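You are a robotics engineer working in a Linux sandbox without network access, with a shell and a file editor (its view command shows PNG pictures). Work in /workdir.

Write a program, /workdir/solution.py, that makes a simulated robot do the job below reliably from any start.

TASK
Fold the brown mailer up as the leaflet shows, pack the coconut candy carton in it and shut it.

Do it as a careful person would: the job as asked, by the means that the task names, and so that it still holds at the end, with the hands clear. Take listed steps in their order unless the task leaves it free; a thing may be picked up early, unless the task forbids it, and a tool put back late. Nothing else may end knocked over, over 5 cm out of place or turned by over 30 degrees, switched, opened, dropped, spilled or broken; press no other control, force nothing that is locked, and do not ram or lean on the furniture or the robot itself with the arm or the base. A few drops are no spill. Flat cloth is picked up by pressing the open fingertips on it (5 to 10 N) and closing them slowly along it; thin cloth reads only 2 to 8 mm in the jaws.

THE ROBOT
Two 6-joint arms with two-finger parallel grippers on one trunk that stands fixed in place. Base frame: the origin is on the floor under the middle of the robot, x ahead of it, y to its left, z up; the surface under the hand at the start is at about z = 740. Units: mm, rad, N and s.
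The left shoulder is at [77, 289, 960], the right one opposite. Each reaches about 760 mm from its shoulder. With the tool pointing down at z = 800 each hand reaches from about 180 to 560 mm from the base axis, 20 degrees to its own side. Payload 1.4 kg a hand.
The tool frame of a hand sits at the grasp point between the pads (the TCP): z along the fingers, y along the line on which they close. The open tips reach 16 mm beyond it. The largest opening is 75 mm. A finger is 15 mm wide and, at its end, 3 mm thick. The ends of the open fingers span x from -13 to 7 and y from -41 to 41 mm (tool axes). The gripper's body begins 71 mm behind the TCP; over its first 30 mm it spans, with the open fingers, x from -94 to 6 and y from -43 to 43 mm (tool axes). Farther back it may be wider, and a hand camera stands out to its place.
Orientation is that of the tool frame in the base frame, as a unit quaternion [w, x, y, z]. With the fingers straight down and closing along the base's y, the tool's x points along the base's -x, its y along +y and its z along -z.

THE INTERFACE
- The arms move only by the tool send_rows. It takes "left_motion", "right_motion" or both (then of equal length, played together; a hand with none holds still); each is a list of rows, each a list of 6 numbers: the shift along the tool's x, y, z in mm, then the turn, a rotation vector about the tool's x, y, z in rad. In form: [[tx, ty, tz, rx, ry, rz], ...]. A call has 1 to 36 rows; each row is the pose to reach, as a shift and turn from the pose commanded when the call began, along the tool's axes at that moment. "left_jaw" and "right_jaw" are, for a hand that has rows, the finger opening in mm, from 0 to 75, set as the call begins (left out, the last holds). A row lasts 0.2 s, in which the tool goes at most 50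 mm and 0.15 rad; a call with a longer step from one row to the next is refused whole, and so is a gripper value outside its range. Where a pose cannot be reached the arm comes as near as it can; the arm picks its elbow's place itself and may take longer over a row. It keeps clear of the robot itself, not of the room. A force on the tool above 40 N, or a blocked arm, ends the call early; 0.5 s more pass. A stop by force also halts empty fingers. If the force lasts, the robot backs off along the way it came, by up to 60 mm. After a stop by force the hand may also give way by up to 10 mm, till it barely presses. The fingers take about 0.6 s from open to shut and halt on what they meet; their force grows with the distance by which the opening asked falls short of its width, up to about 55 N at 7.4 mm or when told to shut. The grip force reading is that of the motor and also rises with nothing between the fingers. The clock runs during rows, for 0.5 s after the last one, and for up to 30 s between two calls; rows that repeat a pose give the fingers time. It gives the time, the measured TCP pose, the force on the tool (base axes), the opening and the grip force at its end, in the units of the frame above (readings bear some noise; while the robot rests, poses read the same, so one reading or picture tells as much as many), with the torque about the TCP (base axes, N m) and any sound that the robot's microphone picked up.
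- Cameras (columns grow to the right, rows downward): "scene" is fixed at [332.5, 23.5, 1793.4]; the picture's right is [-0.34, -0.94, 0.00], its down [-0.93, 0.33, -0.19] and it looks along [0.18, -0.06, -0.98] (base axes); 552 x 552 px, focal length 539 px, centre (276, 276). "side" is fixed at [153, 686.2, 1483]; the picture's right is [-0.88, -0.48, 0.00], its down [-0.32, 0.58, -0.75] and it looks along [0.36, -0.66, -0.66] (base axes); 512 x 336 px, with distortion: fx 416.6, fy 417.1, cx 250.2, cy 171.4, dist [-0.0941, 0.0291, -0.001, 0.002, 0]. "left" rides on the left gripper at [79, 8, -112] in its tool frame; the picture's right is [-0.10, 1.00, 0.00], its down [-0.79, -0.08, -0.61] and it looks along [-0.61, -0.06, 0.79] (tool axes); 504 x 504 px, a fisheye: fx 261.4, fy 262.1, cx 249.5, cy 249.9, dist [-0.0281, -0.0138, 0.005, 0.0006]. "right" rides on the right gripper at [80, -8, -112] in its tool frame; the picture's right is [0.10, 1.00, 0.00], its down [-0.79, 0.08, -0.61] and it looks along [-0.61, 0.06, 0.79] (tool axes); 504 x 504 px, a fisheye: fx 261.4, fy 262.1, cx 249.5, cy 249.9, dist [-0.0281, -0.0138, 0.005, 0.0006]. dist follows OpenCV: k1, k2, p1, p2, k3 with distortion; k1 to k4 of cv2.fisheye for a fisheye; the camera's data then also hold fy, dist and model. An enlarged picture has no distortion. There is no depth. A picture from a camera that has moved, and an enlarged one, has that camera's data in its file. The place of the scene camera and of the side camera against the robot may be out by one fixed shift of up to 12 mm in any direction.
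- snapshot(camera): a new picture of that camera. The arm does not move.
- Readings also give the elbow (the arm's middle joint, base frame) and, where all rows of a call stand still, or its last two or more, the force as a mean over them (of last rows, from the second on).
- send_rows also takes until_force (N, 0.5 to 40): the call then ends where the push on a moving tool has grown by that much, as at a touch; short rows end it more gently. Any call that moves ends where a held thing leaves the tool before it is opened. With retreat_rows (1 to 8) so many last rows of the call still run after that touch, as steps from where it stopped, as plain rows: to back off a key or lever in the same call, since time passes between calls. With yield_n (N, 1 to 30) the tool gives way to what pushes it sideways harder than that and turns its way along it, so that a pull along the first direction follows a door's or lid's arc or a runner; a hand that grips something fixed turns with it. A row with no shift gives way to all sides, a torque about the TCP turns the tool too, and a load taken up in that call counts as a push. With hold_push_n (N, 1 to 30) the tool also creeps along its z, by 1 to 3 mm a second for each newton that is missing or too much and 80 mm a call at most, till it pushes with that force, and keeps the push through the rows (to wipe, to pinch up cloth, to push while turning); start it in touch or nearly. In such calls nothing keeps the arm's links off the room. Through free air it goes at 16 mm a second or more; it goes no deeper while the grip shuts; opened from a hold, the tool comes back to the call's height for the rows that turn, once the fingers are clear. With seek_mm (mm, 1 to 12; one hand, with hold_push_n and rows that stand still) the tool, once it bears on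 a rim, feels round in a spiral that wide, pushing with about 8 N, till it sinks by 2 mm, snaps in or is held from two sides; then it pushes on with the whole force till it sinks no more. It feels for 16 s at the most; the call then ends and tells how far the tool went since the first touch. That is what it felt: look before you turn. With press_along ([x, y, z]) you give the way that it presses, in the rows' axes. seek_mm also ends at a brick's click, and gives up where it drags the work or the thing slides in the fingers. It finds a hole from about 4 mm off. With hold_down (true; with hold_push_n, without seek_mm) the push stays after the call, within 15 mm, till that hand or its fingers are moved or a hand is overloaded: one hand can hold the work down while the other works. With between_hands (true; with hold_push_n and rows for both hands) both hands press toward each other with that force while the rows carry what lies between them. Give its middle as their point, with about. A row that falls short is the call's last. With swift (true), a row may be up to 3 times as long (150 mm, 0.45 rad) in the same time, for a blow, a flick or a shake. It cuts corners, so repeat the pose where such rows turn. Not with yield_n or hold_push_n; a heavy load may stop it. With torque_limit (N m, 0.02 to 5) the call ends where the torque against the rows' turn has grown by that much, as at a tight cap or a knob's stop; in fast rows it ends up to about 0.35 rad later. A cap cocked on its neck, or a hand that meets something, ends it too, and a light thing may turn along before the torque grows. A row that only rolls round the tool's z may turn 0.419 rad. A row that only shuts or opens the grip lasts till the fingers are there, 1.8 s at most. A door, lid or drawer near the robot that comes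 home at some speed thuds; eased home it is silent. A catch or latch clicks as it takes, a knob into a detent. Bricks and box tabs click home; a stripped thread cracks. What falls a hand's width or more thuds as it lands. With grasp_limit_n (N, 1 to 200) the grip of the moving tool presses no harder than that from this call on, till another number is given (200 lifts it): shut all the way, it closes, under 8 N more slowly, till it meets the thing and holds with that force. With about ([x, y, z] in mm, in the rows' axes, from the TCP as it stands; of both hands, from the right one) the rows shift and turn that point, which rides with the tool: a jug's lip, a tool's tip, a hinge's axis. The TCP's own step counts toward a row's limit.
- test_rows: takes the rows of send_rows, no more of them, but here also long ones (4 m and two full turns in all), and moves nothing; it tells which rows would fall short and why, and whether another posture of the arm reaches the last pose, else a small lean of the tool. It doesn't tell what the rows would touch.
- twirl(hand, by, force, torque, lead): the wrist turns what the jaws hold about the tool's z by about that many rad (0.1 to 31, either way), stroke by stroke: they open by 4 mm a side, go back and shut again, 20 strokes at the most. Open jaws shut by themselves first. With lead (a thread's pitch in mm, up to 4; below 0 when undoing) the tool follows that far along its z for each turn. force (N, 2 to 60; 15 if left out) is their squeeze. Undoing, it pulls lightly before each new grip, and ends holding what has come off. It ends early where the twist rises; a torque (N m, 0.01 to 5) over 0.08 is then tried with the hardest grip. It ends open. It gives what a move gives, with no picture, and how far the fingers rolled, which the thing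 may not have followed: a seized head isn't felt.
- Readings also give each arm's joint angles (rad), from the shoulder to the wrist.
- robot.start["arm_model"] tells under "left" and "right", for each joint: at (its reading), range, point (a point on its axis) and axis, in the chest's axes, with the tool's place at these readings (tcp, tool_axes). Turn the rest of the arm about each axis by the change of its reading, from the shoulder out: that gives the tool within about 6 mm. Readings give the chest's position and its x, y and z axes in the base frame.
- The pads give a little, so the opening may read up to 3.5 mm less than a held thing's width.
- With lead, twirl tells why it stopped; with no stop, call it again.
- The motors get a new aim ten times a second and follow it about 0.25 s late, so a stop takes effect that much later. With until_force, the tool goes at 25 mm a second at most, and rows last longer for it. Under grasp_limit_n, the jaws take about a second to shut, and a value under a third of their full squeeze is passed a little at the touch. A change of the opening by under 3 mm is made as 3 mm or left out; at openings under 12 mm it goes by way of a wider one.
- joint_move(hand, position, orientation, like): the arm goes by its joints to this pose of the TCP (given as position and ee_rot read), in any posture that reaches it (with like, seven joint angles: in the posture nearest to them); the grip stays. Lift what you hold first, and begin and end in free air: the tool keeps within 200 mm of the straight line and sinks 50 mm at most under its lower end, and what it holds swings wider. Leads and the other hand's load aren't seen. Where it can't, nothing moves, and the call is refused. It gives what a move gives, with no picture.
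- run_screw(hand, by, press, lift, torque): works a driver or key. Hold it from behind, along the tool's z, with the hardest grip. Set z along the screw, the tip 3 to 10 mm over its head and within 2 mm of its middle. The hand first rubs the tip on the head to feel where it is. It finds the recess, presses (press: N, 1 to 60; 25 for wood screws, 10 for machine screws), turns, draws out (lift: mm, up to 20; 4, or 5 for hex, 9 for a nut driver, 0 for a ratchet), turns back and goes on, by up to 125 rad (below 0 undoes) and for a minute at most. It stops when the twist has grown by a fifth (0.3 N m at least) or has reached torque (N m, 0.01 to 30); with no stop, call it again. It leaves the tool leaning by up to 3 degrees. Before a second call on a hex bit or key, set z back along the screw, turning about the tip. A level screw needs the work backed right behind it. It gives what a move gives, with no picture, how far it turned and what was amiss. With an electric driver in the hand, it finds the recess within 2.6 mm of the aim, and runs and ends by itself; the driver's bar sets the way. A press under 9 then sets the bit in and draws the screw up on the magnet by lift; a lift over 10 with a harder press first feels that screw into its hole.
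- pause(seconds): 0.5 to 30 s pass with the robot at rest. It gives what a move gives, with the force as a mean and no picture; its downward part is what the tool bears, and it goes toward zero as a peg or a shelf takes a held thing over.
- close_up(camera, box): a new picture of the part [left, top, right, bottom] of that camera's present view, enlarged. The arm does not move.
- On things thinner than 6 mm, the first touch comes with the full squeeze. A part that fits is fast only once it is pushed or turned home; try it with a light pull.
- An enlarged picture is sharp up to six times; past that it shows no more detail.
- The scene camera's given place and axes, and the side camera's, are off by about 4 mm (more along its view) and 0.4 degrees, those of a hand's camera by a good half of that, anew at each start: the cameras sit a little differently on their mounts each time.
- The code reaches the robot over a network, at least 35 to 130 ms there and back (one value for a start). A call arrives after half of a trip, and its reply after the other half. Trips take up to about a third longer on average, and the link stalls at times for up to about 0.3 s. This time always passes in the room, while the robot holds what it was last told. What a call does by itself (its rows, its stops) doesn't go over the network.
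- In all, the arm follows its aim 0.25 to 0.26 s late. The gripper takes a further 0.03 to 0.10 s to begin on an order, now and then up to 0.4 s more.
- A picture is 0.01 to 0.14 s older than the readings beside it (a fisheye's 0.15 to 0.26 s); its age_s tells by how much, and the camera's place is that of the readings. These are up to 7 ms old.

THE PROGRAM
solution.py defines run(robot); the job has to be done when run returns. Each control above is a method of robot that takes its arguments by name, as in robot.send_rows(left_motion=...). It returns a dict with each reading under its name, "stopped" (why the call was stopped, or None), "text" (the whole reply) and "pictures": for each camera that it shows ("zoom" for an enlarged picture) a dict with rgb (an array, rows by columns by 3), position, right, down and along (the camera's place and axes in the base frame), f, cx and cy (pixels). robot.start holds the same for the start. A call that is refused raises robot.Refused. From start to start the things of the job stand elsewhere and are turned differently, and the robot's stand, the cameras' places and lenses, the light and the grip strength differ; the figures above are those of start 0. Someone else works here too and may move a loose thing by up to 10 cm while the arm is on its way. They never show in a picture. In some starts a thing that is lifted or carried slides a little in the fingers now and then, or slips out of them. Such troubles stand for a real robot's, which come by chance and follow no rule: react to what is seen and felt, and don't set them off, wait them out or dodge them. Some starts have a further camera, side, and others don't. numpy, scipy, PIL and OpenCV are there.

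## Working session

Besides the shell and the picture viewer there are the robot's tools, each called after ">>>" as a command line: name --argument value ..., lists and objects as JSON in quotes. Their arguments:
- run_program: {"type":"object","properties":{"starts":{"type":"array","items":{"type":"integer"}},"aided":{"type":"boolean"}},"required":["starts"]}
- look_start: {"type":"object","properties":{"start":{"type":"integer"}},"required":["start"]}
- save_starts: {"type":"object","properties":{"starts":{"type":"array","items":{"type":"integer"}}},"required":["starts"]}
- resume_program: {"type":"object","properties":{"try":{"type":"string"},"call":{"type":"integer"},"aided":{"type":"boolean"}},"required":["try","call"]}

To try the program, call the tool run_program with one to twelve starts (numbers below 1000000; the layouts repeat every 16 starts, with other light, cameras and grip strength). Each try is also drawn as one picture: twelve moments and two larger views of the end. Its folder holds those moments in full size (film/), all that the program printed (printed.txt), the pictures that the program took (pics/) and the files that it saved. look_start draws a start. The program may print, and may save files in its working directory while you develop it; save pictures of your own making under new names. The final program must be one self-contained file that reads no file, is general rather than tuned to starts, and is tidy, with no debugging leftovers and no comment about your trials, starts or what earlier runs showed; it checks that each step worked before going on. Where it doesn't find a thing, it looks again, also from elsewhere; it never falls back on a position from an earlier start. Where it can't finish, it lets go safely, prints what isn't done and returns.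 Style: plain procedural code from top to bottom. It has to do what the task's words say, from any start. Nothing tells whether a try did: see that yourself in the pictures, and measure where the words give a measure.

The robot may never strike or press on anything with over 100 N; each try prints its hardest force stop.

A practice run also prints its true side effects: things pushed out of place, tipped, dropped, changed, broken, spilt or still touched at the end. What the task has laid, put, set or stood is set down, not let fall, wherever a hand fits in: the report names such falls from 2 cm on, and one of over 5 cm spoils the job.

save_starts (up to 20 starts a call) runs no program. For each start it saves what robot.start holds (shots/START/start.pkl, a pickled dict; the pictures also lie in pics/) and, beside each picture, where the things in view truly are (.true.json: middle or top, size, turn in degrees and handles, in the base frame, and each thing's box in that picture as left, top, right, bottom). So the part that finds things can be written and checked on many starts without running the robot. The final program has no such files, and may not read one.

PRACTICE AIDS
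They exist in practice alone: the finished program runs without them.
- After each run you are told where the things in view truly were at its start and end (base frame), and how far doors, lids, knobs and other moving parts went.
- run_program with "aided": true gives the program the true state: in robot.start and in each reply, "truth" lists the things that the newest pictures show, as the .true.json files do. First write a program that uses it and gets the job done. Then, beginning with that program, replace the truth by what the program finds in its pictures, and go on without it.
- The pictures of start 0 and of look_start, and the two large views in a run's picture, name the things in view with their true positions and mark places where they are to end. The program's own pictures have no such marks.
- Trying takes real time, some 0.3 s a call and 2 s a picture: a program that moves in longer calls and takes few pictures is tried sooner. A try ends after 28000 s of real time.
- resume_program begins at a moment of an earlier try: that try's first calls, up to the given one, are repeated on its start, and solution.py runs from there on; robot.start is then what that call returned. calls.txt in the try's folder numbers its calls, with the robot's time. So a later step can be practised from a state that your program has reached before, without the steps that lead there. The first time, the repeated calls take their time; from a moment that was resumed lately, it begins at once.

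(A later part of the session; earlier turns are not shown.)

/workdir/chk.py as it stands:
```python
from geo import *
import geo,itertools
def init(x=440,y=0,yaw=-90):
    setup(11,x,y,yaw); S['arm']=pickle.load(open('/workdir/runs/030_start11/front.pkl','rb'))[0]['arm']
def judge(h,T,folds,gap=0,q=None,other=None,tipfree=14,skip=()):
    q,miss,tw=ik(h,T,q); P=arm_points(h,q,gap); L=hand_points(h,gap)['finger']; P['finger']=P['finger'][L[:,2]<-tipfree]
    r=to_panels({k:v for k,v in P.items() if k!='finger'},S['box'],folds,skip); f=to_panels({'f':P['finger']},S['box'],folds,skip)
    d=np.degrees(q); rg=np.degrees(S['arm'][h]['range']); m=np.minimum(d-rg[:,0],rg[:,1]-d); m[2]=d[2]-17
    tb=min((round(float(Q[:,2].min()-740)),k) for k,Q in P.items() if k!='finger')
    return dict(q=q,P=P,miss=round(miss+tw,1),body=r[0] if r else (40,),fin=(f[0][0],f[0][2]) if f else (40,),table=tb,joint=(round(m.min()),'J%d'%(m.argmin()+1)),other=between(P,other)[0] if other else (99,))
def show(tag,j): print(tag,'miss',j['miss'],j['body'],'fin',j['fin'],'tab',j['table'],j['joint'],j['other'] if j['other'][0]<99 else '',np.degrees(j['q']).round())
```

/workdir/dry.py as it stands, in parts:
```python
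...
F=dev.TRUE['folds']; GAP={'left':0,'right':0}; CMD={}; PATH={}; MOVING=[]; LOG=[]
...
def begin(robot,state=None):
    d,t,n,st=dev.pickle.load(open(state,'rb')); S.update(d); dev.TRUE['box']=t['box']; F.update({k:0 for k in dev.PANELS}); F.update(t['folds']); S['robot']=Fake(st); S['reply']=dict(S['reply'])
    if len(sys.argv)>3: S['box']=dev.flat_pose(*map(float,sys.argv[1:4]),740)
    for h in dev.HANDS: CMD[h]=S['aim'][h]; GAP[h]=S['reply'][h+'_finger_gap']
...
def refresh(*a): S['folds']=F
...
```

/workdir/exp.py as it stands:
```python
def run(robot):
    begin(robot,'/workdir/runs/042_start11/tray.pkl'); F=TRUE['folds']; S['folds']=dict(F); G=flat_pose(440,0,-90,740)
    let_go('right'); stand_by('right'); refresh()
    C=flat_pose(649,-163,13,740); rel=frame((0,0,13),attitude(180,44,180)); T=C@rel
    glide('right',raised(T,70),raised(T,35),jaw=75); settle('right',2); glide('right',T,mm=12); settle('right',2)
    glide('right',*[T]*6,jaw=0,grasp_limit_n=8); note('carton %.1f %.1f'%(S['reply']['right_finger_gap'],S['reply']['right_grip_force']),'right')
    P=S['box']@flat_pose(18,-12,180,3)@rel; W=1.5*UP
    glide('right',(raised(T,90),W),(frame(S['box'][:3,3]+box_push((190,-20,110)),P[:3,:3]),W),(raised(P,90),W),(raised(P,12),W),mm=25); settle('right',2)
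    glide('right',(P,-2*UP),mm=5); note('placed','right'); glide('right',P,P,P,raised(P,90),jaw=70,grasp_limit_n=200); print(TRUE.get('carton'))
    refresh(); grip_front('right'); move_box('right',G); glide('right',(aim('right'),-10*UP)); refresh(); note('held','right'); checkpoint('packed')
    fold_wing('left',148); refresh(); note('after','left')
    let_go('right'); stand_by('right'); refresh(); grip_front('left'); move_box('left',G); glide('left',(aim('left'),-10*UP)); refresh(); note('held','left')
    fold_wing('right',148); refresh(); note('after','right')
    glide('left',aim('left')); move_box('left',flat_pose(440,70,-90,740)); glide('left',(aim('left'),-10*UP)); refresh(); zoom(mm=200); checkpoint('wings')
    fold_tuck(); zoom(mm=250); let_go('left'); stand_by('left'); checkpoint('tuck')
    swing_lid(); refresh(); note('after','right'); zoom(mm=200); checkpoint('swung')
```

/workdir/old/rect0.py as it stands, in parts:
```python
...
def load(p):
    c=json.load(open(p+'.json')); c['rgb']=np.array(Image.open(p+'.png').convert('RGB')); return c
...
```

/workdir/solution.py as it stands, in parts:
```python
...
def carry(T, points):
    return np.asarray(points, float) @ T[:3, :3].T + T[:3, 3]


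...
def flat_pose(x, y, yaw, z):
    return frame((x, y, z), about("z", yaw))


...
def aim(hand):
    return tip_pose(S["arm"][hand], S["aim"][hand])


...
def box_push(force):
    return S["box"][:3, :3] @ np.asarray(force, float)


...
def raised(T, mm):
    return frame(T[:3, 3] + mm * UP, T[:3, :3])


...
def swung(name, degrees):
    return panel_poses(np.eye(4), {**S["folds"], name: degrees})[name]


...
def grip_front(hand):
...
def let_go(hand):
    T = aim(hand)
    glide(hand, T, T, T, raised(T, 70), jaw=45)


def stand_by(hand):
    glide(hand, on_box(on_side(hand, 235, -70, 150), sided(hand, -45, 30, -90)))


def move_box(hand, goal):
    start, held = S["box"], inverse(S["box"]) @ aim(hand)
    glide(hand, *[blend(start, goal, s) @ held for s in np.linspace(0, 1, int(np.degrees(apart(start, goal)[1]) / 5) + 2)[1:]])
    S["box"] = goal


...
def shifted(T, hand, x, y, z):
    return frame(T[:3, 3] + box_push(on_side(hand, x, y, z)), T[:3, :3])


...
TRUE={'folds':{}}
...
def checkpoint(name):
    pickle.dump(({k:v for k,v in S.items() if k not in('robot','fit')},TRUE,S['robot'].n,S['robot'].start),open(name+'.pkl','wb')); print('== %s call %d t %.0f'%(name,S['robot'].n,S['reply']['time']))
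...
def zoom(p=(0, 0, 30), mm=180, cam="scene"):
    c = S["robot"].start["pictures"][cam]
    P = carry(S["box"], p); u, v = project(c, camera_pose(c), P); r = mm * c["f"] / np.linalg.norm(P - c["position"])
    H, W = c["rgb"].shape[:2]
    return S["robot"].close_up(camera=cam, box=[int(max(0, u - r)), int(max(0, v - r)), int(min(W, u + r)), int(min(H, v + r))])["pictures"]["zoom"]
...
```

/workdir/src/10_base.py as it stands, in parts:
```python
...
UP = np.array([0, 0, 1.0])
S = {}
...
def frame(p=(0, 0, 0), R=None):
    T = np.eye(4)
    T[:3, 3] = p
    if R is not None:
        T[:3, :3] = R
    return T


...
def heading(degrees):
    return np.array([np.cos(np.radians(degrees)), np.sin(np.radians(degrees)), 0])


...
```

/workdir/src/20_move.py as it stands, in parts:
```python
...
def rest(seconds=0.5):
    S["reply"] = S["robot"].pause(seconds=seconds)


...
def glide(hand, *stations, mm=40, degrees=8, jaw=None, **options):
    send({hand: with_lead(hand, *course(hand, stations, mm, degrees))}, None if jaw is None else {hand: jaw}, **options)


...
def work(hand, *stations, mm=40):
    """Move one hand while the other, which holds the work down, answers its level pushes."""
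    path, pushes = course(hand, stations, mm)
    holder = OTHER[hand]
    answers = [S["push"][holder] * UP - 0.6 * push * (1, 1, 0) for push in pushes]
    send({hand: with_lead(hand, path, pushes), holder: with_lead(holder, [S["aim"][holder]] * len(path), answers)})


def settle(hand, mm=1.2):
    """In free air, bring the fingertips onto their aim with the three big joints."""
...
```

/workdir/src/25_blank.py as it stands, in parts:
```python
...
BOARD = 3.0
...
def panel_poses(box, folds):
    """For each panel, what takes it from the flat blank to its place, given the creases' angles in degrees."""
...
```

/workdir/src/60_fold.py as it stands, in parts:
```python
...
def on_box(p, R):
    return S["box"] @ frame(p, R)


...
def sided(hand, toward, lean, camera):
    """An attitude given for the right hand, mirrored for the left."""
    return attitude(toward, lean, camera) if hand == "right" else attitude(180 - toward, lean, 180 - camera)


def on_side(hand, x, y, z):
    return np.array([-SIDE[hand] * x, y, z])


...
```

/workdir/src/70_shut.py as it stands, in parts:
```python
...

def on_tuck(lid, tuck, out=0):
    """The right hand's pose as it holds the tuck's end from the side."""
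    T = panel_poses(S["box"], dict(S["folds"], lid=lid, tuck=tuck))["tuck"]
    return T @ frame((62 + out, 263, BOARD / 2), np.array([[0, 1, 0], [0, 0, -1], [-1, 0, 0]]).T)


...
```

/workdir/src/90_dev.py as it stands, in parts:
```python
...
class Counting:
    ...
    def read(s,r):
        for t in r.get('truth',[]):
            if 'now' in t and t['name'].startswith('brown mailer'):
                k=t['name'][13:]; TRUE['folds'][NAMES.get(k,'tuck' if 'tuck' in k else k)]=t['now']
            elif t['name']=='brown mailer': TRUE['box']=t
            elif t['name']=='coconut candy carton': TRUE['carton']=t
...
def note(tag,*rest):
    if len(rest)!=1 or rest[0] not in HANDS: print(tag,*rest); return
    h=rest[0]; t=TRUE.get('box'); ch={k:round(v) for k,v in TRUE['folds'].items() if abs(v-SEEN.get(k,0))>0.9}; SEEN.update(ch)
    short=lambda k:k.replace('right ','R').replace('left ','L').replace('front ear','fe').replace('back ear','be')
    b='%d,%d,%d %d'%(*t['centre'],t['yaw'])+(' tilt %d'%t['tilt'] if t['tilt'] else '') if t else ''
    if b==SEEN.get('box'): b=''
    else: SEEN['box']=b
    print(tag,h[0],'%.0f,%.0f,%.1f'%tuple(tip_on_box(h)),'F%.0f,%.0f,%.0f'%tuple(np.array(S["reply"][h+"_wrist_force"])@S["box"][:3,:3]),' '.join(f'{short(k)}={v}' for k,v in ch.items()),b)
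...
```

```bash
cd /workdir; python - <<'E'
s=open('src/70_shut.py').read()
s=s[:s.index('def on_tuck')]+'''def on_tuck(lid, tuck, out=0, slant=50):
    """The right hand's pose as it holds the tuck's corner, or that far short of it."""
    T = panel_poses(S["box"], dict(S["folds"], lid=lid, tuck=tuck))["tuck"]
    z = -heading(90 - slant)
    return T @ frame((50, 255, BOARD / 2) - out * z, np.array([heading(-slant), UP, z]).T)


def fold_tuck(last):
    lid = S["folds"]["lid"]
    glide("right", on_tuck(lid, 20, 90), on_tuck(lid, 0, 50), jaw=50)
    settle("right", 2)
    glide("right", on_tuck(lid, 0), mm=15)
    settle("right", 1.5)
    glide("right", *[on_tuck(lid, 0)] * 4, jaw=0)
    note("gripped %.1f" % S["reply"]["right_finger_gap"], "right")
    for part in np.split(np.linspace(0, last, 16)[1:], 3):
        work("right", *[on_tuck(lid - 10 * a / last, a) for a in part])
        note("folded %.0f" % part[-1], "right")
    rest(4)
    work("right", *[on_tuck(lid, a) for a in np.linspace(last, 0.55 * last, 6)[1:]])
    glide("right", *[on_tuck(lid, 0.55 * last)] * 3, on_tuck(lid, 0.55 * last, 60), jaw=30)
'''
open('src/70_shut.py','w').write(s)
E
cat > /tmp/t.py <<'E'
import sys; sys.path.insert(0,'/workdir')
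from chk import *
d,t,n,st=pickle.load(open('/workdir/runs/042_start11/tray.pkl','rb'))
init(440,0,-90); F=dict(t['folds']); S['folds']=F
for w in (0,85):
 F.update({'left wing':w,'right wing':w})
 L=judge('left',on_box(on_side('left',45,-59,30),sided('left',0,30,0)),F,3); show('L',L)
 for sl in (45,60):
  print(w,sl)
  for lid,t,o in ((0,20,90),(0,0,0),(-4,50,0),(-8,105,0),(-10,130,0),(-12,145,0),(0,75,60)):
    T=on_tuck(lid,t,o,sl); assert np.linalg.det(T[:3,:3])>0
    show('%d %d %d'%(lid,t,o),judge('right',T,dict(F,lid=lid,tuck=t),3,skip=('tuck',),other=L['P']))
E
python /tmp/t.py
```

```text
L miss 0.0 (31, 'body', 'left inner') fin (0, 'front') tab (83, 'cam') (62, 'J5')  [ 32.  31. 113.  17.  64. -51.]
0 45
0 20 90 miss 0.0 (161, 'body', 'lid') fin (103, 'lid') tab (270, 'cam') (43, 'J4')  [ 13.  14.  91.  45.  50. -73.]
0 0 0 miss 0.0 (75, 'body', 'lid') fin (28, 'lid') tab (213, 'cam') (26, 'J4')  [ 19.  42.  60.  62.  47. -64.]
-4 50 0 miss 0.0 (79, 'body', 'lid') fin (28, 'lid') tab (194, 'body') (48, 'J6') (68, 'finger', 'wrist') [ 25.  13. 123. -12.  64. -70.]
-8 105 0 miss 9.0 (67, 'body', 'front') fin (26, 'lid') tab (127, 'body') (3, 'J4') (35, 'finger', 'finger') [ 29.  36. 143. -85.  73. -95.]
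-10 130 0 miss 26.6 (36, 'body', 'right inner') fin (19, 'lid') tab (95, 'body') (3, 'J4') (47, 'finger', 'body') [  24.   41.  140.  -85.   62. -113.]
-12 145 0 miss 36.3 (28, 'body', 'right inner') fin (13, 'lid') tab (88, 'body') (3, 'J4') (53, 'finger', 'body') [  21.   44.  137.  -85.   55. -115.]
0 75 60 miss 0.0 (115, 'body', 'right outer') fin (126, 'right outer') tab (164, 'body') (22, 'J4') (94, 'body', 'body') [ 26.  10. 157. -66.  70. -82.]
0 60
0 20 90 miss 0.0 (140, 'body', 'right wing') fin (93, 'lid') tab (215, 'cam') (30, 'J5')  [  5.  17.  97.  39.  32. -81.]
0 0 0 miss 0.0 (65, 'body', 'lid') fin (24, 'lid') tab (174, 'cam') (30, 'J5')  [ 14.  37.  74.  46.  32. -63.]
-4 50 0 miss 0.0 (65, 'body', 'lid') fin (24, 'lid') tab (171, 'cam') (42, 'J5') (90, 'finger', 'body') [ 18.  17. 125. -22.  44. -71.]
-8 105 0 miss 6.3 (63, 'body', 'front') fin (22, 'lid') tab (123, 'body') (3, 'J4') (64, 'finger', 'finger') [ 20.  39. 139. -85.  49. -97.]
-10 130 0 miss 18.6 (21, 'body', 'right wing') fin (14, 'lid') tab (91, 'body') (3, 'J4') (73, 'finger', 'finger') [  16.   45.  134.  -85.   40. -115.]
-12 145 0 miss 28.5 (8, 'body', 'right wing') fin (8, 'lid') tab (83, 'body') (3, 'J4') (81, 'finger', 'body') [  14.   49.  129.  -85.   33. -115.]
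0 75 60 miss 0.0 (121, 'body', 'front') fin (124, 'right outer') tab (156, 'body') (19, 'J4')  [ 13.  18. 153. -69.  42. -84.]
L miss 0.0 (28, 'body', 'left wing') fin (0, 'front') tab (83, 'cam') (62, 'J5')  [ 32.  31. 113.  17.  64. -51.]
85 45
0 20 90 miss 0.0 (161, 'body', 'lid') fin (103, 'lid') tab (270, 'cam') (43, 'J4')  [ 13.  14.  91.  45.  50. -73.]
0 0 0 miss 0.0 (75, 'body', 'lid') fin (28, 'lid') tab (213, 'cam') (26, 'J4')  [ 19.  42.  60.  62.  47. -64.]
-4 50 0 miss 0.0 (55, 'body', 'right wing') fin (28, 'lid') tab (194, 'body') (48, 'J6') (68, 'finger', 'wrist') [ 25.  13. 123. -12.  64. -70.]
-8 105 0 miss 9.0 (29, 'body', 'right wing') fin (3, 'right wing') tab (127, 'body') (3, 'J4') (35, 'finger', 'finger') [ 29.  36. 143. -85.  73. -95.]
-10 130 0 miss 26.6 (25, 'body', 'right wing') fin (-1, 'right wing') tab (95, 'body') (3, 'J4') (47, 'finger', 'body') [  24.   41.  140.  -85.   62. -113.]
-12 145 0 miss 36.3 (22, 'body', 'right wing') fin (-1, 'right wing') tab (88, 'body') (3, 'J4') (53, 'finger', 'body') [  21.   44.  137.  -85.   55. -115.]
0 75 60 miss 0.0 (102, 'body', 'right wing') fin (48, 'right wing') tab (164, 'body') (22, 'J4') (94, 'body', 'body') [ 26.  10. 157. -66.  70. -82.]
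85 60
0 20 90 miss 0.0 (151, 'body', 'lid') fin (93, 'lid') tab (215, 'cam') (30, 'J5')  [  5.  17.  97.  39.  32. -81.]
0 0 0 miss 0.0 (65, 'body', 'lid') fin (24, 'lid') tab (174, 'cam') (30, 'J5')  [ 14.  37.  74.  46.  32. -63.]
-4 50 0 miss 0.0 (47, 'body', 'right wing') fin (24, 'lid') tab (171, 'cam') (42, 'J5') (90, 'finger', 'body') [ 18.  17. 125. -22.  44. -71.]
-8 105 0 miss 6.3 (29, 'body', 'right wing') fin (1, 'right wing') tab (123, 'body') (3, 'J4') (64, 'finger', 'finger') [ 20.  39. 139. -85.  49. -97.]
-10 130 0 miss 18.6 (27, 'body', 'right wing') fin (-1, 'right wing') tab (91, 'body') (3, 'J4') (73, 'finger', 'finger') [  16.   45.  134.  -85.   40. -115.]
-12 145 0 miss 28.5 (23, 'body', 'right outer') fin (-1, 'right wing') tab (83, 'body') (3, 'J4') (81, 'finger', 'body') [  14.   49.  129.  -85.   33. -115.]
0 75 60 miss 0.0 (116, 'body', 'right wing') fin (45, 'right wing') tab (156, 'body') (19, 'J4')  [ 13.  18. 153. -69.  42. -84.]
```

```bash
cd /workdir; cat > /tmp/t.py <<'E'
import sys; sys.path.insert(0,'/workdir')
from chk import *
d,t,n,st=pickle.load(open('/workdir/runs/042_start11/tray.pkl','rb'))
init(440,0,-90); F=dict(t['folds']); S['folds']=F
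L=judge('left',on_box(on_side('left',45,-59,30),sided('left',0,30,0)),F,3)
for sl in (35,50):
  print(sl)
  for lid,t,o in ((0,0,0),(-10,100,0),(-25,120,0),(-50,150,0),(-40,150,0),(-30,150,0),(10,85,0),(0,85,60)):
    T=on_tuck(lid,t,o,sl)
    show('%d %d %d'%(lid,t,o),judge('right',T,dict(F,lid=lid,tuck=t),3,skip=('tuck',),other=L['P']))
E
python /tmp/t.py
```

```text
35
0 0 0 miss 0.0 (82, 'body', 'lid') fin (31, 'lid') tab (238, 'cam') (16, 'J4') (84, 'body', 'wrist') [ 22.  47.  47.  72.  57. -64.]
-10 100 0 miss 2.8 (72, 'body', 'right inner') fin (30, 'lid') tab (134, 'body') (3, 'J4') (15, 'body', 'finger') [ 34.  36. 141. -85.  90. -89.]
-25 120 0 miss 6.3 (60, 'body', 'front') fin (24, 'lid') tab (118, 'body') (3, 'J4') (15, 'finger', 'body') [ 32.  42. 135. -85.  87. -92.]
-50 150 0 miss 10.4 (16, 'body', 'right wing') fin (11, 'lid') tab (81, 'body') (3, 'J4') (27, 'body', 'body') [ 29.  53. 124. -85.  84. -95.]
-40 150 0 miss 19.5 (28, 'body', 'right wing') fin (13, 'lid') tab (85, 'body') (3, 'J4') (21, 'body', 'body') [  29.   50.  128.  -85.   83. -100.]
-30 150 0 miss 28.7 (32, 'body', 'front') fin (14, 'lid') tab (86, 'body') (3, 'J4') (19, 'finger', 'body') [  29.   47.  132.  -85.   81. -106.]
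10 85 0 miss 9.8 (74, 'body', 'right inner') fin (31, 'lid') tab (133, 'body') (3, 'J4') (18, 'body', 'body') [ 39.  31. 149. -85.  95. -91.]
0 85 60 miss 3.2 (77, 'body', 'right outer') fin (87, 'right outer') tab (126, 'body') (3, 'J4') (56, 'finger', 'body') [ 37.  26. 160. -85.  91. -86.]
50
0 0 0 miss 0.0 (72, 'body', 'lid') fin (27, 'lid') tab (200, 'cam') (32, 'J4')  [ 17.  40.  65.  56.  42. -64.]
-10 100 0 miss 2.9 (71, 'cam', 'right wing') fin (26, 'lid') tab (134, 'body') (3, 'J4') (44, 'finger', 'finger') [ 26.  36. 142. -85.  65. -90.]
-25 120 0 miss 5.4 (57, 'body', 'right inner') fin (21, 'lid') tab (117, 'body') (3, 'J4') (44, 'finger', 'finger') [ 23.  43. 134. -85.  63. -94.]
-50 150 0 miss 8.2 (4, 'body', 'right wing') fin (9, 'lid') tab (77, 'body') (3, 'J4') (51, 'finger', 'body') [ 21.  54. 123. -85.  59. -98.]
-40 150 0 miss 15.3 (10, 'body', 'right wing') fin (9, 'lid') tab (77, 'body') (3, 'J4') (50, 'finger', 'body') [  20.   52.  126.  -85.   56. -106.]
-30 150 0 miss 22.1 (12, 'body', 'right wing') fin (10, 'lid') tab (75, 'body') (3, 'J4') (56, 'finger', 'body') [  19.   50.  128.  -85.   51. -115.]
10 85 0 miss 9.3 (74, 'body', 'right inner') fin (27, 'lid') tab (132, 'body') (3, 'J4') (47, 'finger', 'body') [ 29.  31. 150. -85.  68. -95.]
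0 85 60 miss 2.8 (98, 'body', 'right outer') fin (111, 'right outer') tab (145, 'body') (3, 'J4') (95, 'finger', 'body') [ 22.  23. 159. -85.  61. -88.]
```

```bash
cd /workdir; python - <<'E'
s=open('src/70_shut.py').read()
s=s[:s.index('def fold_tuck')]+'''def bend_tuck():
    lid = S["folds"]["lid"]
    glide("right", on_tuck(lid, 20, 90), on_tuck(lid, 0, 50), jaw=50)
    settle("right", 2)
    glide("right", on_tuck(lid, 0), mm=15)
    settle("right", 1.5)
    glide("right", *[on_tuck(lid, 0)] * 4, jaw=0)
    note("gripped %.1f" % S["reply"]["right_finger_gap"], "right")
    work("right", *[on_tuck(lid - 17 * a / 104, a) for a in np.linspace(0, 104, 16)[1:]])
    note("folded", "right")
    rest(3)
    work("right", *[on_tuck(lid - 17 * (a - 58) / 46, a) for a in np.linspace(104, 58, 6)[1:]])
    glide("right", *[on_tuck(lid, 58)] * 3, on_tuck(lid, 58, 60), jaw=30)


def pinch_tuck():
    R = sided("right", 0, 30, 0)

    def station(degrees, force=0):
        T = swung("tuck", degrees)
        c, s = np.cos(np.radians(degrees)), np.sin(np.radians(degrees))
        along = max(0, 0.7 * (35 + 114 * c) / (114 * s))
        return on_box(carry(T, (30, 266.5, -3)) + (0, 32, 0), R), box_push(force * (T[:3, 2] - min(along, 0.5) * T[:3, 1]))

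    first = S["folds"]["tuck"] - 20
    glide("right", shifted(station(first)[0], "right", 50, 0, 50), raised(station(first)[0], 15), jaw=62)
    settle("right", 1.5)
    steps = np.linspace(first, 138, 14)
    for part in (steps[:7], steps[7:]):
        work("right", *[station(a, np.interp(a - first, [15, 35], [0, 6.5])) for a in part])
        note("pushed %.0f" % part[-1], "right")
    T = on_box(carry(swung("lid", S["folds"]["lid"]), (30, 231.5 - 30, 4)), R)
    glide("right", *[(T, -3 * UP)] * 7, jaw=0, grasp_limit_n=18)
    note("pinched %.1f" % S["reply"]["right_finger_gap"], "right")
    rest(4)
    glide("right", T, T, T, raised(T, 80), jaw=62, grasp_limit_n=200)
'''
open('src/70_shut.py','w').write(s)
s=open('exp.py').read()
s=s.replace('flat_pose(18,-12,180,3)','flat_pose(12,-2,174,3)').replace('jaw=70,','jaw=62,')
s=s[:s.index("    glide('left',aim('left')); move_box")]+'''    zoom(mm=200); checkpoint('wings')
    bend_tuck(); refresh(); note('after','right'); zoom(mm=200); checkpoint('bent')
    if 'DRY' in globals(): F['tuck']=60
    pinch_tuck(); refresh(); note('after','right'); zoom(mm=200); checkpoint('tuck')
'''
open('exp.py','w').write(s)
E
python dry.py; cat src/*.py exp.py > solution.py
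```

```text
   ! run:8  {'right': (-1, 'wrist', 'tuck')}
   ! run:9  {'right': (-1, 'wrist', 'tuck')}
   ! run:9  {'right': (-1, 'wrist', 'tuck')}
None
== packed 25
   ! run:12 grip_front:115 {'left': (5, 'body', 'tuck')}
== wings 58
   ! run:15 bend_tuck:46 {'right joint': (5, 'J4')}
== bent 72
  short right 0.2 5.7 [ 20.  49.  29.  85.  61. -65.]
  short right 0.2 3.6 [ 25.  67.  17.  85.  63. -61.]
   ! run:17 pinch_tuck:63 {'right joint': (0, 'J3')}Traceback (most recent call last):
  File "/workdir/dry.py", line 49, in <module>
    G['run'](None)
    ~~~~~~~~^^^^^^
  File "<string>", line 17, in run
  File "/workdir/src/70_shut.py", line 67, in pinch_tuck
    work("right", *[station(a, np.interp(a - first, [15, 35], [0, 6.5])) for a in part])
    ~~~~^^^^^^^^^^^^^^^^^^^^^^^^^^^^^^^^^^^^^^^^^^^^^^^^^^^^^^^^^^^^^^^^^^^^^^^^^^^^^^^^
  File "/workdir/src/20_move.py", line 136, in work
    path, pushes = course(hand, stations, mm)
                   ~~~~~~^^^^^^^^^^^^^^^^^^^^
  File "/workdir/src/20_move.py", line 116, in course
    raise Failed(f"the {hand} hand cannot reach {blend(A, B, k / n)[:3, 3].round()}")
dev.Failed: the right hand cannot reach [517. -30. 918.]
```

```bash
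cd /workdir; sed -i 's/    R = sided("right", 0, 30, 0)/    R = sided("right", 0, 48, 0)/' src/70_shut.py; python dry.py -f; cat src/*.py exp.py > solution.py
```

```text
   ! run:8  {'right': (-1, 'wrist', 'tuck')}
   ! run:9  {'right': (-1, 'wrist', 'tuck')}
   ! run:9  {'right': (-1, 'wrist', 'tuck')}
None
   ! run:10 grip_front:118 {'rightf': (-1, 'finger', 'front')}
   ! run:10 move_box:225 {'rightf': (0, 'finger', 'front')}
   ! run:10  {'rightf': (-1, 'finger', 'front')}
== packed 25
   ! run:11 fold_wing:21 {'rightf': (-1, 'finger', 'front'), 'leftf': (-1, 'finger', 'left wing')}
   ! run:11 fold_wing:23 {'rightf': (-1, 'finger', 'front')}
   ! run:11 fold_wing:27 {'rightf': (-1, 'finger', 'front'), 'leftf': (0, 'finger', 'left wing')}
   ! run:12 grip_front:115 {'leftf': (2, 'finger', 'left wing'), 'left': (5, 'body', 'tuck')}
   ! run:12 grip_front:118 {'leftf': (-1, 'finger', 'front')}
   ! run:12 move_box:225 {'leftf': (-1, 'finger', 'front')}
   ! run:12  {'leftf': (-1, 'finger', 'front')}
   ! run:13 fold_wing:21 {'leftf': (-1, 'finger', 'front'), 'rightf': (-1, 'finger', 'right wing')}
   ! run:13 fold_wing:23 {'leftf': (-1, 'finger', 'front')}
   ! run:13 fold_wing:27 {'leftf': (-1, 'finger', 'front'), 'rightf': (-1, 'finger', 'right wing')}
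== wings 58
   ! run:15 bend_tuck:44 {'rightf': (-1, 'finger', 'tuck')}
   ! run:15 bend_tuck:46 {'rightf': (-1, 'finger', 'lid'), 'leftf': (-1, 'finger', 'front'), 'right joint': (5, 'J4')}
   ! run:15 bend_tuck:49 {'rightf': (-1, 'finger', 'lid'), 'leftf': (-1, 'finger', 'front')}
== bent 72
   ! run:17 pinch_tuck:67 {'leftf': (-1, 'finger', 'front'), 'rightf': (-1, 'finger', 'tuck')}
   ! run:17 pinch_tuck:67 {'rightf': (-1, 'finger', 'tuck'), 'leftf': (-1, 'finger', 'front')}
   ! run:17 pinch_tuck:70 {'right': (7, 'body', 'tuck'), 'rightf': (-1, 'finger', 'lid')}
   ! run:17 pinch_tuck:73 {'right': (7, 'body', 'tuck'), 'rightf': (-1, 'finger', 'tuck')}
== tuck 83
```

>>> resume_program --try "042_start11" --call 260 --aided true

```text
start 11: the program crashed; ended at 424 s after 25 calls; force stops 0; side effects: none; picture: runs/043_start11/film.png
truly, at the start (base frame, mm): brown mailer middle [443.0, 19.0, 741.0], turned -85.0 degrees; coconut candy carton middle [644.0, -161.0, 756.0], turned 1.0 degrees; brown mailer inside top [447.0, 19.0, 743.0], turned -85.0 degrees; brown mailer right front ear middle [367.0, -105.0, 741.0], turned to -0.0 degrees (shut 90.0, open 0.0); brown mailer left front ear middle [346.0, 126.0, 741.0], turned to -0.0 degrees (shut 90.0, open 0.0); brown mailer right wall top middle [456.0, -136.0, 741.0], turned to 0.0 degrees (shut 90.0, open 0.0); brown mailer right inner wall middle [459.0, -167.0, 741.0], turned to 0.0 degrees (shut 90.0, open 0.0); brown mailer left outer wall middle [432.0, 141.0, 741.0], turned to -0.0 degrees (shut 90.0, open 0.0); brown mailer right outer wall middle [454.0, -103.0, 741.0], turned to -0.0 degrees (shut 90.0, open 0.0); brown mailer left wall top middle [429.0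, 173.0, 741.0], turned to 0.0 degrees (shut 90.0, open 0.0); brown mailer left inner wall middle [426.0, 204.0, 741.0], turned to 0.0 degrees (shut 90.0, open 0.0); brown mailer front wall middle [355.0, 11.0, 741.0], turned to -0.0 degrees (shut 90.0, open 0.0); brown mailer left back ear middle [519.0, 142.0, 741.0], turned to 0.0 degrees (shut 90.0, open 0.0); brown mailer right back ear middle [539.0, -89.0, 741.0], turned to 0.0 degrees (shut 90.0, open 0.0); brown mailer back wall middle [530.0, 26.0, 741.0], turned to -0.0 degrees (shut 90.0, open 0.0); brown mailer left lid wing middle [608.0, 137.0, 741.0], turned to 0.0 degrees (shut 90.0, open 0.0)
truly, at the end (base frame, mm): brown mailer middle [403.0, 260.0, 741.0], turned -171.0 degrees; coconut candy carton middle [429.0, -29.0, 756.0], turned 86.0 degrees; brown mailer inside top [403.0, 256.0, 743.0], turned -171.0 degrees; brown mailer tuck flap middle [411.0, 207.0, 940.0], turned to 1.0 degrees (shut 90.0, open 0.0); brown mailer lid middle [411.0, 204.0, 857.0], turned to 1.3 degrees (shut 90.0, open 0.0); brown mailer right lid wing middle [309.0, 189.0, 858.0], turned to 1.5 degrees (shut 90.0, open 0.0); brown mailer right wall top middle [314.0, 246.0, 800.0], turned to 89.1 degrees (shut 90.0, open 0.0); brown mailer right inner wall middle [317.0, 247.0, 771.0], turned to 90.2 degrees (shut 90.0, open 0.0); brown mailer right outer wall middle [310.0, 246.0, 771.0], turned to 89.5 degrees (shut 90.0, open 0.0); brown mailer right back ear middle [319.0, 214.0, 769.0], turned to 89.5 degrees (shut 90.0, open 0.0); brown mailer back wall middle [412.0, 202.0, 771.0], turned to 90.7 degrees (shut 90.0, open 0.0); brown mailer front wall middle [394.0, 318.0, 770.0], turned to 89.9 degrees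 (shut 90.0, open 0.0); brown mailer left lid wing middle [514.0, 219.0, 858.0], turned to -1.4 degrees (shut 90.0, open 0.0); brown mailer left wall top middle [492.0, 273.0, 799.0], turned to 94.4 degrees (shut 90.0, open 0.0); brown mailer left inner wall middle [488.0, 273.0, 770.0], turned to 84.9 degrees (shut 90.0, open 0.0); brown mailer left back ear middle [497.0, 241.0, 769.0], turned to 89.5 degrees (shut 90.0, open 0.0)
truly, parts that move: brown mailer right front ear turns from 90 (shut) to 0 (open) degrees: -0 at the start, -0 to -0 on the way, -0 at the end; brown mailer left front ear turns from 90 (shut) to 0 (open) degrees: -0 at the start, -6.4 to 156.2 on the way, 89.5 at the end; brown mailer right wall top turns from 90 (shut) to 0 (open) degrees: 0 at the start, 0 to 89.2 on the way, 89.1 at the end; brown mailer right inner wall turns from 90 (shut) to 0 (open) degrees: 0 at the start, 0 to 90.2 on the way, 90.2 at the end; brown mailer left outer wall turns from 90 (shut) to 0 (open) degrees: -0 at the start, -0 to 90.4 on the way, 89.5 at the end; brown mailer right outer wall turns from 90 (shut) to 0 (open) degrees: -0 at the start, -0 to 89.5 on the way, 89.5 at the end; brown mailer left wall top turns from 90 (shut) to 0 (open) degrees: 0 at the start, 0 to 99.6 on the way, 94.4 at the end; brown mailer left inner wall turns from 90 (shut) to 0 (open) degrees: 0 at the start, 0 to 99.3 on the way, 84.9 at the end
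carton 51.4 11.3 r 157,211,15.3 F1,-5,2 Rfe=90 Lfe=90 Rtop=89 Rinner=90 Louter=90 Router=90 Ltop=95 Linner=85 front=90 Lbe=90 Rbe=90 back=89 Lwing=-1 tuck=1 435,-12,742 -88
placed r 14,-7,19.4 F2,-1,9 back=90 Rwing=2 lid=2 391,128,741 -120
{'name': 'coconut candy carton', 'centre': [429.0, -29.0, 756.0], 'size': [110.0, 52.0, 32.0], 'yaw': 86.0, 'tilt': 0, 'foot_top_z': [740.0, 772.0]}
held r 87,310,11.6 F0,-1,2  403,260,741 -171
== packed call 285 t 424
Traceback (most recent call last):
  File "solution.py", line 946, in run
    fold_wing('left',148); refresh(); note('after','left')
    ~~~~~~~~~^^^^^^^^^^^^
  File "solution.py", line 825, in fold_wing
    glide(hand, shifted(A, hand, 50, -15, 30), shifted(A, hand, 35, 0, 5), A, jaw=0)
    ~~~~~^^^^^^^^^^^^^^^^^^^^^^^^^^^^^^^^^^^^^^^^^^^^^^^^^^^^^^^^^^^^^^^^^^^^^^^^^^^
  File "solution.py", line 289, in glide
    send({hand: with_lead(hand, *course(hand, stations, mm, degrees))}, None if jaw is None else {hand: jaw}, **options)
                                 ~~~~~~^^^^^^^^^^^^^^^^^^^^^^^^^^^^^
  File "solution.py", line 279, in course
    raise Failed(f"the {hand} hand cannot reach {blend(A, B, k / n)[:3, 3].round()}")
<run_path>.Failed: the left hand cannot reach [470. 228. 883.]
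```

View /workdir/runs/043_start11/film.png

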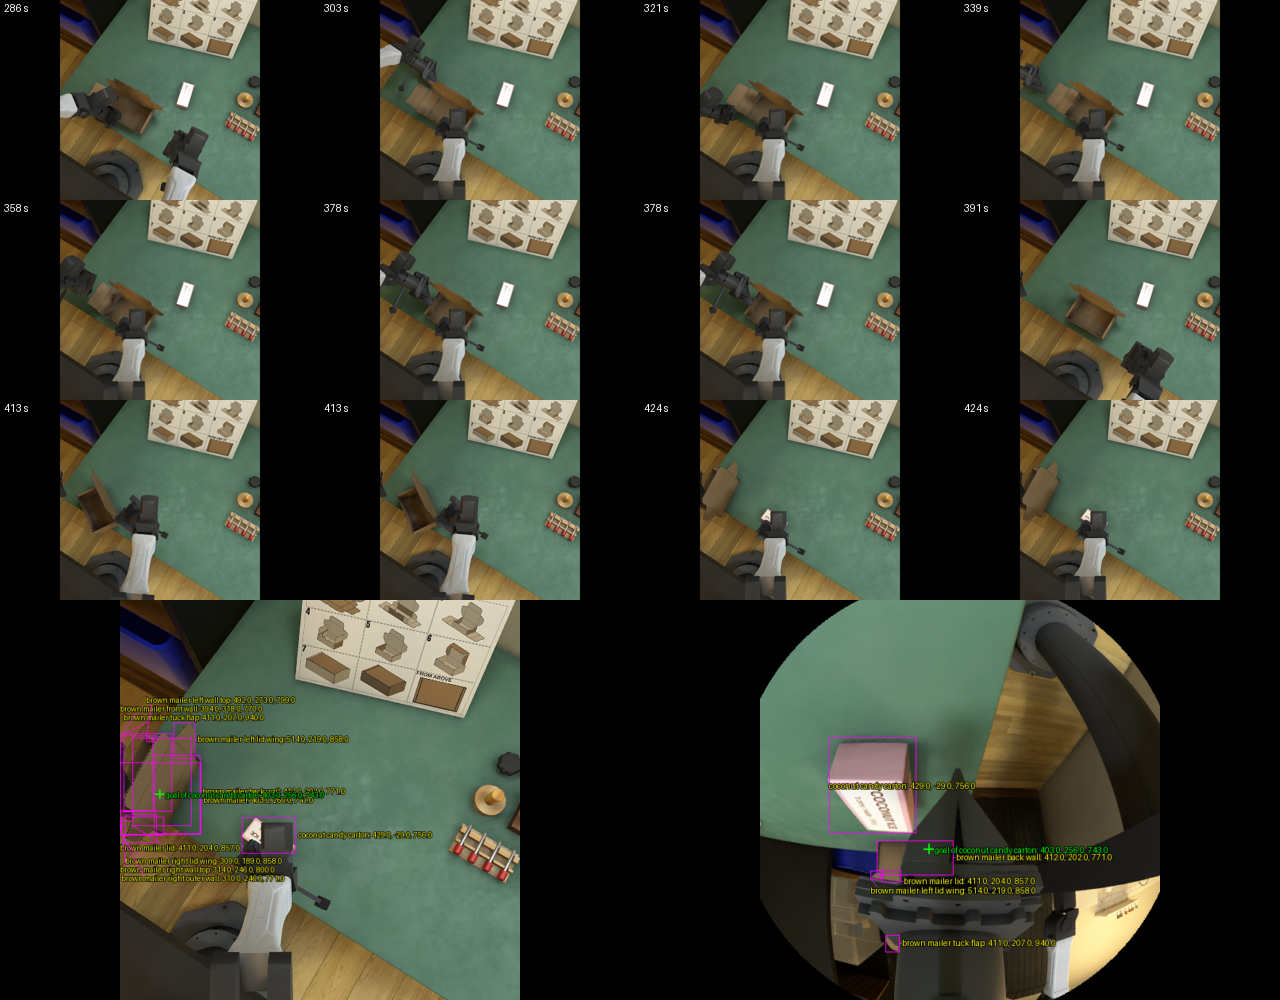

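```bash
cd /workdir; python - <<'E'
s=open('exp.py').read()
s=s.replace("glide('right',raised(T,70),raised(T,35),jaw=75)","glide('right',on_box((260,60,130),T[:3,:3]),raised(T,70),raised(T,35),jaw=75)")
s=s.replace("(raised(T,90),W),(frame(S['box'][:3,3]+box_push((190,-20,110)),P[:3,:3]),W),(raised(P,90),W),(raised(P,12),W),mm=25); settle('right',2)",
"(raised(T,90),W),(on_box((270,120,110),T[:3,:3]),W),(frame(S['box'][:3,3]+box_push((240,-20,110)),P[:3,:3]),W),mm=25); note('round','right'); refresh(); P=S['box']@flat_pose(12,-2,174,3)@rel; glide('right',(shifted(P,'right',60,-15,95),W),(raised(P,85),W),mm=25); note('over','right'); zoom(cam='side',mm=250); glide('right',(raised(P,12),W),mm=20); settle('right',2); zoom(cam='side',mm=250)")
open('exp.py','w').write(s)
E
python dry.py; cat src/*.py exp.py > solution.py
```

```text
   ! run:8  {'right': (-1, 'cam', 'right wing')}
   ! run:8  {'right': (-1, 'wrist', 'tuck')}
   ! run:9  {'right': (-1, 'wrist', 'tuck')}
   ! run:9  {'right': (-1, 'wrist', 'tuck')}
None
== packed 35
   ! run:12 grip_front:115 {'left': (5, 'body', 'tuck')}
== wings 67
   ! run:15 bend_tuck:46 {'right joint': (5, 'J4')}
== bent 82
   ! run:17 pinch_tuck:70 {'right': (7, 'body', 'tuck')}
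   ! run:17 pinch_tuck:73 {'right': (7, 'body', 'tuck')}
== tuck 92
```

>>> resume_program --try "042_start11" --call 260 --aided true

```text
start 11: the program ran to its end; ended at 526 s after 89 calls; force stops 0; side effects: candy box front is still touched; picture: runs/044_start11/film.png
truly, at the start (base frame, mm): brown mailer middle [443.0, 19.0, 741.0], turned -85.0 degrees; coconut candy carton middle [644.0, -161.0, 756.0], turned 1.0 degrees; brown mailer inside top [447.0, 19.0, 743.0], turned -85.0 degrees; brown mailer right front ear middle [367.0, -105.0, 741.0], turned to -0.0 degrees (shut 90.0, open 0.0); brown mailer left front ear middle [346.0, 126.0, 741.0], turned to -0.0 degrees (shut 90.0, open 0.0); brown mailer right wall top middle [456.0, -136.0, 741.0], turned to 0.0 degrees (shut 90.0, open 0.0); brown mailer right inner wall middle [459.0, -167.0, 741.0], turned to 0.0 degrees (shut 90.0, open 0.0); brown mailer left outer wall middle [432.0, 141.0, 741.0], turned to -0.0 degrees (shut 90.0, open 0.0); brown mailer right outer wall middle [454.0, -103.0, 741.0], turned to -0.0 degrees (shut 90.0, open 0.0); brown mailer left wall top middle [429.0, 173.0, 741.0], turned to 0.0 degrees (shut 90.0, open 0.0); brown mailer left inner wall middle [426.0, 204.0, 741.0], turned to 0.0 degrees (shut 90.0, open 0.0); brown mailer front wall middle [355.0, 11.0, 741.0], turned to -0.0 degrees (shut 90.0, open 0.0); brown mailer left back ear middle [519.0, 142.0, 741.0], turned to 0.0 degrees (shut 90.0, open 0.0); brown mailer right back ear middle [539.0, -89.0, 741.0], turned to 0.0 degrees (shut 90.0, open 0.0); brown mailer back wall middle [530.0, 26.0, 741.0], turned to -0.0 degrees (shut 90.0, open 0.0); brown mailer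 left lid wing middle [608.0, 137.0, 741.0], turned to 0.0 degrees (shut 90.0, open 0.0)
truly, at the end (base frame, mm): brown mailer middle [442.0, 0.0, 741.0], turned -88.0 degrees; coconut candy carton middle [440.0, -25.0, 759.0], turned 82.0 degrees; brown mailer inside top [446.0, 0.0, 743.0], turned -88.0 degrees; brown mailer front wall middle [383.0, -2.0, 770.0], turned to 89.1 degrees (shut 90.0, open 0.0); brown mailer left inner wall middle [439.0, 86.0, 770.0], turned to 85.1 degrees (shut 90.0, open 0.0); brown mailer left wall top middle [439.0, 90.0, 799.0], turned to 94.2 degrees (shut 90.0, open 0.0); brown mailer left outer wall middle [439.0, 93.0, 771.0], turned to 89.5 degrees (shut 90.0, open 0.0); brown mailer tuck flap middle [468.0, 1.0, 926.0], turned to 56.7 degrees (shut 90.0, open 0.0); brown mailer left lid wing middle [473.0, 92.0, 856.0], turned to 64.2 degrees (shut 90.0, open 0.0); brown mailer lid middle [495.0, 2.0, 857.0], turned to 3.7 degrees (shut 90.0, open 0.0); brown mailer right lid wing middle [482.0, -94.0, 857.0], turned to 52.1 degrees (shut 90.0, open 0.0); brown mailer back wall middle [501.0, 2.0, 771.0], turned to 91.2 degrees (shut 90.0, open 0.0); brown mailer right inner wall middle [445.0, -86.0, 771.0], turned to 90.5 degrees (shut 90.0, open 0.0); brown mailer right wall top middle [445.0, -90.0, 800.0], turned to 88.8 degrees (shut 90.0, open 0.0); brown mailer right outer wall middle [445.0, -94.0, 771.0], turned to 89.5 degrees (shut 90.0, open 0.0); cross pin middle [661.0, -396.0, 754.0], turned -90.0 degrees
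truly, parts that move: brown mailer right front ear turns from 90 (shut) to 0 (open) degrees: -0 at the start, -0 to -0 on the way, -0 at the end; brown mailer left front ear turns from 90 (shut) to 0 (open) degrees: -0 at the start, -0 to 89.5 on the way, 89.5 at the end; brown mailer right wall top turns from 90 (shut) to 0 (open) degrees: 0 at the start, 0 to 89.1 on the way, 88.8 at the end; brown mailer right inner wall turns from 90 (shut) to 0 (open) degrees: 0 at the start, 0 to 90.5 on the way, 90.5 at the end; brown mailer left outer wall turns from 90 (shut) to 0 (open) degrees: -0 at the start, -0 to 89.6 on the way, 89.5 at the end; brown mailer right outer wall turns from 90 (shut) to 0 (open) degrees: -0 at the start, -0 to 89.5 on the way, 89.5 at the end; brown mailer left wall top turns from 90 (shut) to 0 (open) degrees: 0 at the start, 0 to 94.8 on the way, 94.2 at the end; brown mailer left inner wall turns from 90 (shut) to 0 (open) degrees: 0 at the start, 0 to 85.1 on the way, 85.1 at the end
carton 51.4 10.8 r 159,209,12.8 F-1,-0,2 Rfe=90 Lfe=90 Rtop=89 Rinner=90 Louter=90 Router=90 Ltop=95 Linner=85 front=90 Lbe=90 Rbe=90 back=89 Lwing=-1 tuck=1 435,-12,742 -88
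round r 242,-15,107.9 F-3,-5,-2  449,-21,742 -79
over r 12,-4,100.7 F1,-7,-1  
placed r 15,-13,15.6 F3,-2,9 front=89 437,-15,741 -75
{'name': 'coconut candy carton', 'centre': [436.0, -41.0, 759.0], 'size': [110.0, 52.0, 32.0], 'yaw': 94.0, 'tilt': 0, 'foot_top_z': [743.0, 775.0]}
held r 45,-59,30.3 F-1,4,9 lid=-1 440,-2,742 -89
== packed call 291 t 433
behind l -109,81,101.3 F-1,6,-2  440,-2,741 -89
half l -98,20,103.6 F-3,6,-2 front=90 back=91 Lwing=70 lid=4 440,-2,742 -89 tilt 1
pushed l -51,35,107.8 F-0,2,-2 back=86 Lwing=112 lid=-10 443,-4,741 -91
held l -51,37,107.6 F-0,0,-2  
after l -174,32,138.1 F-1,2,-2 back=89 Lwing=51 lid=-1 445,-6,742 -92
held l -50,-59,28.1 F0,3,6 Lwing=64 lid=1 440,-3,741 -90
behind r 109,80,105.5 F1,7,-2  440,-3,742 -90
half r 98,21,105.1 F3,6,-3 back=91 Rwing=66 lid=5 440,-3,742 -90 tilt 1
pushed r 52,35,107.0 F1,2,-2 back=86 Rwing=114 lid=-11 442,-2,741 -89
held r 53,36,107.9 F1,2,-3  
after r 172,32,128.1 F-1,-3,-0 back=89 Rwing=52 lid=-1 443,0,741 -88
== wings call 323 t 483
gripped 2.1 r 50,65,198.5 F0,7,0  443,0,742 -88
folded r 51,75,167.7 F2,-2,3 back=85 lid=-13 tuck=101 443,0,741 -88
after r 101,17,216.6 F-2,3,0 back=89 lid=-1 tuck=57 
== bent call 338 t 508
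  short right 2.2 1.2 [ 14.  57.  18.  85.  43. -73.]
pushed 84 r 43,68,158.9 F-1,11,2 back=91 lid=13 443,0,742 -88
pushed 138 r 45,96,145.6 F1,-10,-0 lid=7 
pinched 30.8 r 46,69,128.0 F1,7,-1 lid=10 443,0,743 -88 tilt 1
after r 35,66,220.3 F3,-7,-1 front=89 lid=4 442,0,741 -88
== tuck call 349 t 526
```

```bash
cd /workdir
cat > src/70_shut.py <<'E'


# ---------------------------------------------------------------- the lid

def fold_tuck():
    z = -heading(48)

    def station(lid, tuck, out=0, force=0):
        T = panel_poses(S["box"], dict(S["folds"], lid=lid, tuck=tuck))["tuck"]
        pull = box_push(force * swung("lid", lid)[:3, 2])
        return T @ frame((50, 255, BOARD / 2) - out * z, np.array([heading(-42), UP, z]).T), pull

    lid, tuck = S["folds"]["lid"], S["folds"]["tuck"]
    glide("right", station(lid, tuck + 20, 90), station(lid, tuck, 50), jaw=50)
    settle("right", 2)
    glide("right", station(lid, tuck), mm=15)
    settle("right", 1.5)
    glide("right", *[station(lid, tuck)] * 4, jaw=0)
    note("gripped %.1f" % S["reply"]["right_finger_gap"], "right")
    work("right", *[station(-60 * s ** 1.6, 148 * s, 0, -4 * s) for s in np.linspace(0, 1, 22)[1:]])
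    note("folded", "right")
    rest(4)
    note("held", "right")
    work("right", *[station(a, 88 - a, 0, 0) for a in np.linspace(-60, 0, 8)[1:]], station(10, 76, 0, 1), station(20, 68, 0, 2))
    note("back", "right")
    rest(1)
    glide("right", station(5, 80))
    glide("right", *[station(5, 80)] * 3, station(5, 80, 60), jaw=30)


def fold_wing(hand):
    name, R, gap = hand + " wing", sided(hand, -12, 72, -12), 40

    def station(x, y, fx=0, fy=0):
        """The front finger's tip that far from the wing's crease, outward and backward."""
        p = carry(swung("lid", S["folds"]["lid"]), on_side(hand, 82 + x, 170, BOARD / 2 - y))
        return on_box(p + R[:, 1] * np.sign(R[1, 1]) * gap / 2, R), box_push(on_side(hand, fx, fy, 0))

    glide(hand, raised(station(110, 10)[0], 30), station(75, 22), station(33, 20), jaw=gap)
    settle(hand, 2)
    arc = [station(32 * np.cos(u) + 3 * np.sin(u), 5 * np.cos(u) - 31 * np.sin(u), -f * np.sin(u), -f * np.cos(u))
           for u, f in zip(np.radians([0, 15, 30, 45, 60, 75, 90]), [0, 4, 5, 5, 5, 4.5, 4])]
    work(hand, *arc)
    note("half", hand)
    work(hand, station(-6, -28, -4, 1), station(-14, -23, -3.5, 2), station(-22, -18, -3, 3))
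    note("round", hand)
    T = on_box(carry(swung("lid", S["folds"]["lid"]), on_side(hand, 56, 170, 3)), R)
    glide(hand, *[(T, box_push(on_side(hand, -2, 0, 0)))] * 7, jaw=0, grasp_limit_n=14)
    note("pinched %.1f" % S["reply"][hand + "_finger_gap"], hand)
    rest(4)
    note("held", hand)
    glide(hand, T, T, T, T, shifted(T, hand, 30, -15, 10), shifted(T, hand, 100, -25, 30), jaw=75, grasp_limit_n=200)
E
cat > exp.py <<'E'
def run(robot):
    begin(robot,'/workdir/runs/044_start11/packed.pkl'); F=TRUE['folds']; S['folds']=dict(F); G=flat_pose(440,0,-90,740)
    let_go('right'); stand_by('right'); refresh(); grip_front('left'); move_box('left',G); glide('left',(aim('left'),-12*UP)); refresh(); note('held','left')
    fold_tuck(); refresh(); note('after','right'); zoom(mm=200); checkpoint('tuck')
    if 'DRY' in globals(): F['tuck']=85
    fold_wing('right'); refresh(); note('after','right'); zoom(mm=200)
    if 'DRY' in globals(): F['right wing']=88
    let_go('left'); stand_by('left'); refresh(); grip_front('right'); move_box('right',G); glide('right',(aim('right'),-10*UP)); refresh()
    fold_wing('left'); refresh(); note('after','left'); zoom(mm=200); checkpoint('wings')
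E
python dry.py; cat src/*.py exp.py > solution.py
```

```text
   ! run:4 fold_tuck:20 {'right': (-1, 'body', 'lid'), 'right joint': (3, 'J4')}Traceback (most recent call last):
  File "/workdir/dry.py", line 49, in <module>
    G['run'](None)
    ~~~~~~~~^^^^^^
  File "<string>", line 4, in run
  File "/workdir/src/70_shut.py", line 24, in fold_tuck
    work("right", *[station(a, 88 - a, 0, 0) for a in np.linspace(-60, 0, 8)[1:]], station(10, 76, 0, 1), station(20, 68, 0, 2))
    ~~~~^^^^^^^^^^^^^^^^^^^^^^^^^^^^^^^^^^^^^^^^^^^^^^^^^^^^^^^^^^^^^^^^^^^^^^^^^^^^^^^^^^^^^^^^^^^^^^^^^^^^^^^^^^^^^^^^^^^^^^^^
  File "/workdir/src/20_move.py", line 136, in work
    path, pushes = course(hand, stations, mm)
                   ~~~~~~^^^^^^^^^^^^^^^^^^^^
  File "/workdir/src/20_move.py", line 116, in course
    raise Failed(f"the {hand} hand cannot reach {blend(A, B, k / n)[:3, 3].round()}")
dev.Failed: the right hand cannot reach [457. -50. 914.]
```

```bash
cd /workdir; python - <<'E'
s=open('src/70_shut.py').read()
s=s.replace('''*[station(a, 88 - a, 0, 0) for a in np.linspace(-60, 0, 8)[1:]], station(10, 76, 0, 1), station(20, 68, 0, 2))''','''*[station(a, 83 - a, 0, 0) for a in np.linspace(-60, 0, 8)[1:]], station(8, 72, 0, 2))''')
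s=s.replace('''station(5, 80))
    glide("right", *[station(5, 80)] * 3, station(5, 80, 60), jaw=30)''','''station(-5, 84))
    glide("right", *[station(-5, 84)] * 3, station(-5, 80, 60), jaw=30)''')
open('src/70_shut.py','w').write(s)
E
python dry.py; cat src/*.py exp.py > solution.py
```

```text
   ! run:4 fold_tuck:20 {'right': (-1, 'body', 'lid'), 'right joint': (3, 'J4')}
   ! run:4 fold_tuck:24 {'right': (-1, 'body', 'right wing')}
== tuck 29
   ! run:6 fold_wing:45 {'right': (2, 'body', 'right wing')}
   ! run:6 fold_wing:48 {'right': (1, 'body', 'right wing')}
   ! run:6 fold_wing:52 {'right': (1, 'body', 'right wing')}
   ! run:9 fold_wing:45 {'left': (2, 'body', 'left wing')}
   ! run:9 fold_wing:48 {'left': (0, 'body', 'left wing')}
   ! run:9 fold_wing:52 {'left': (0, 'body', 'left wing')}
== wings 63
```

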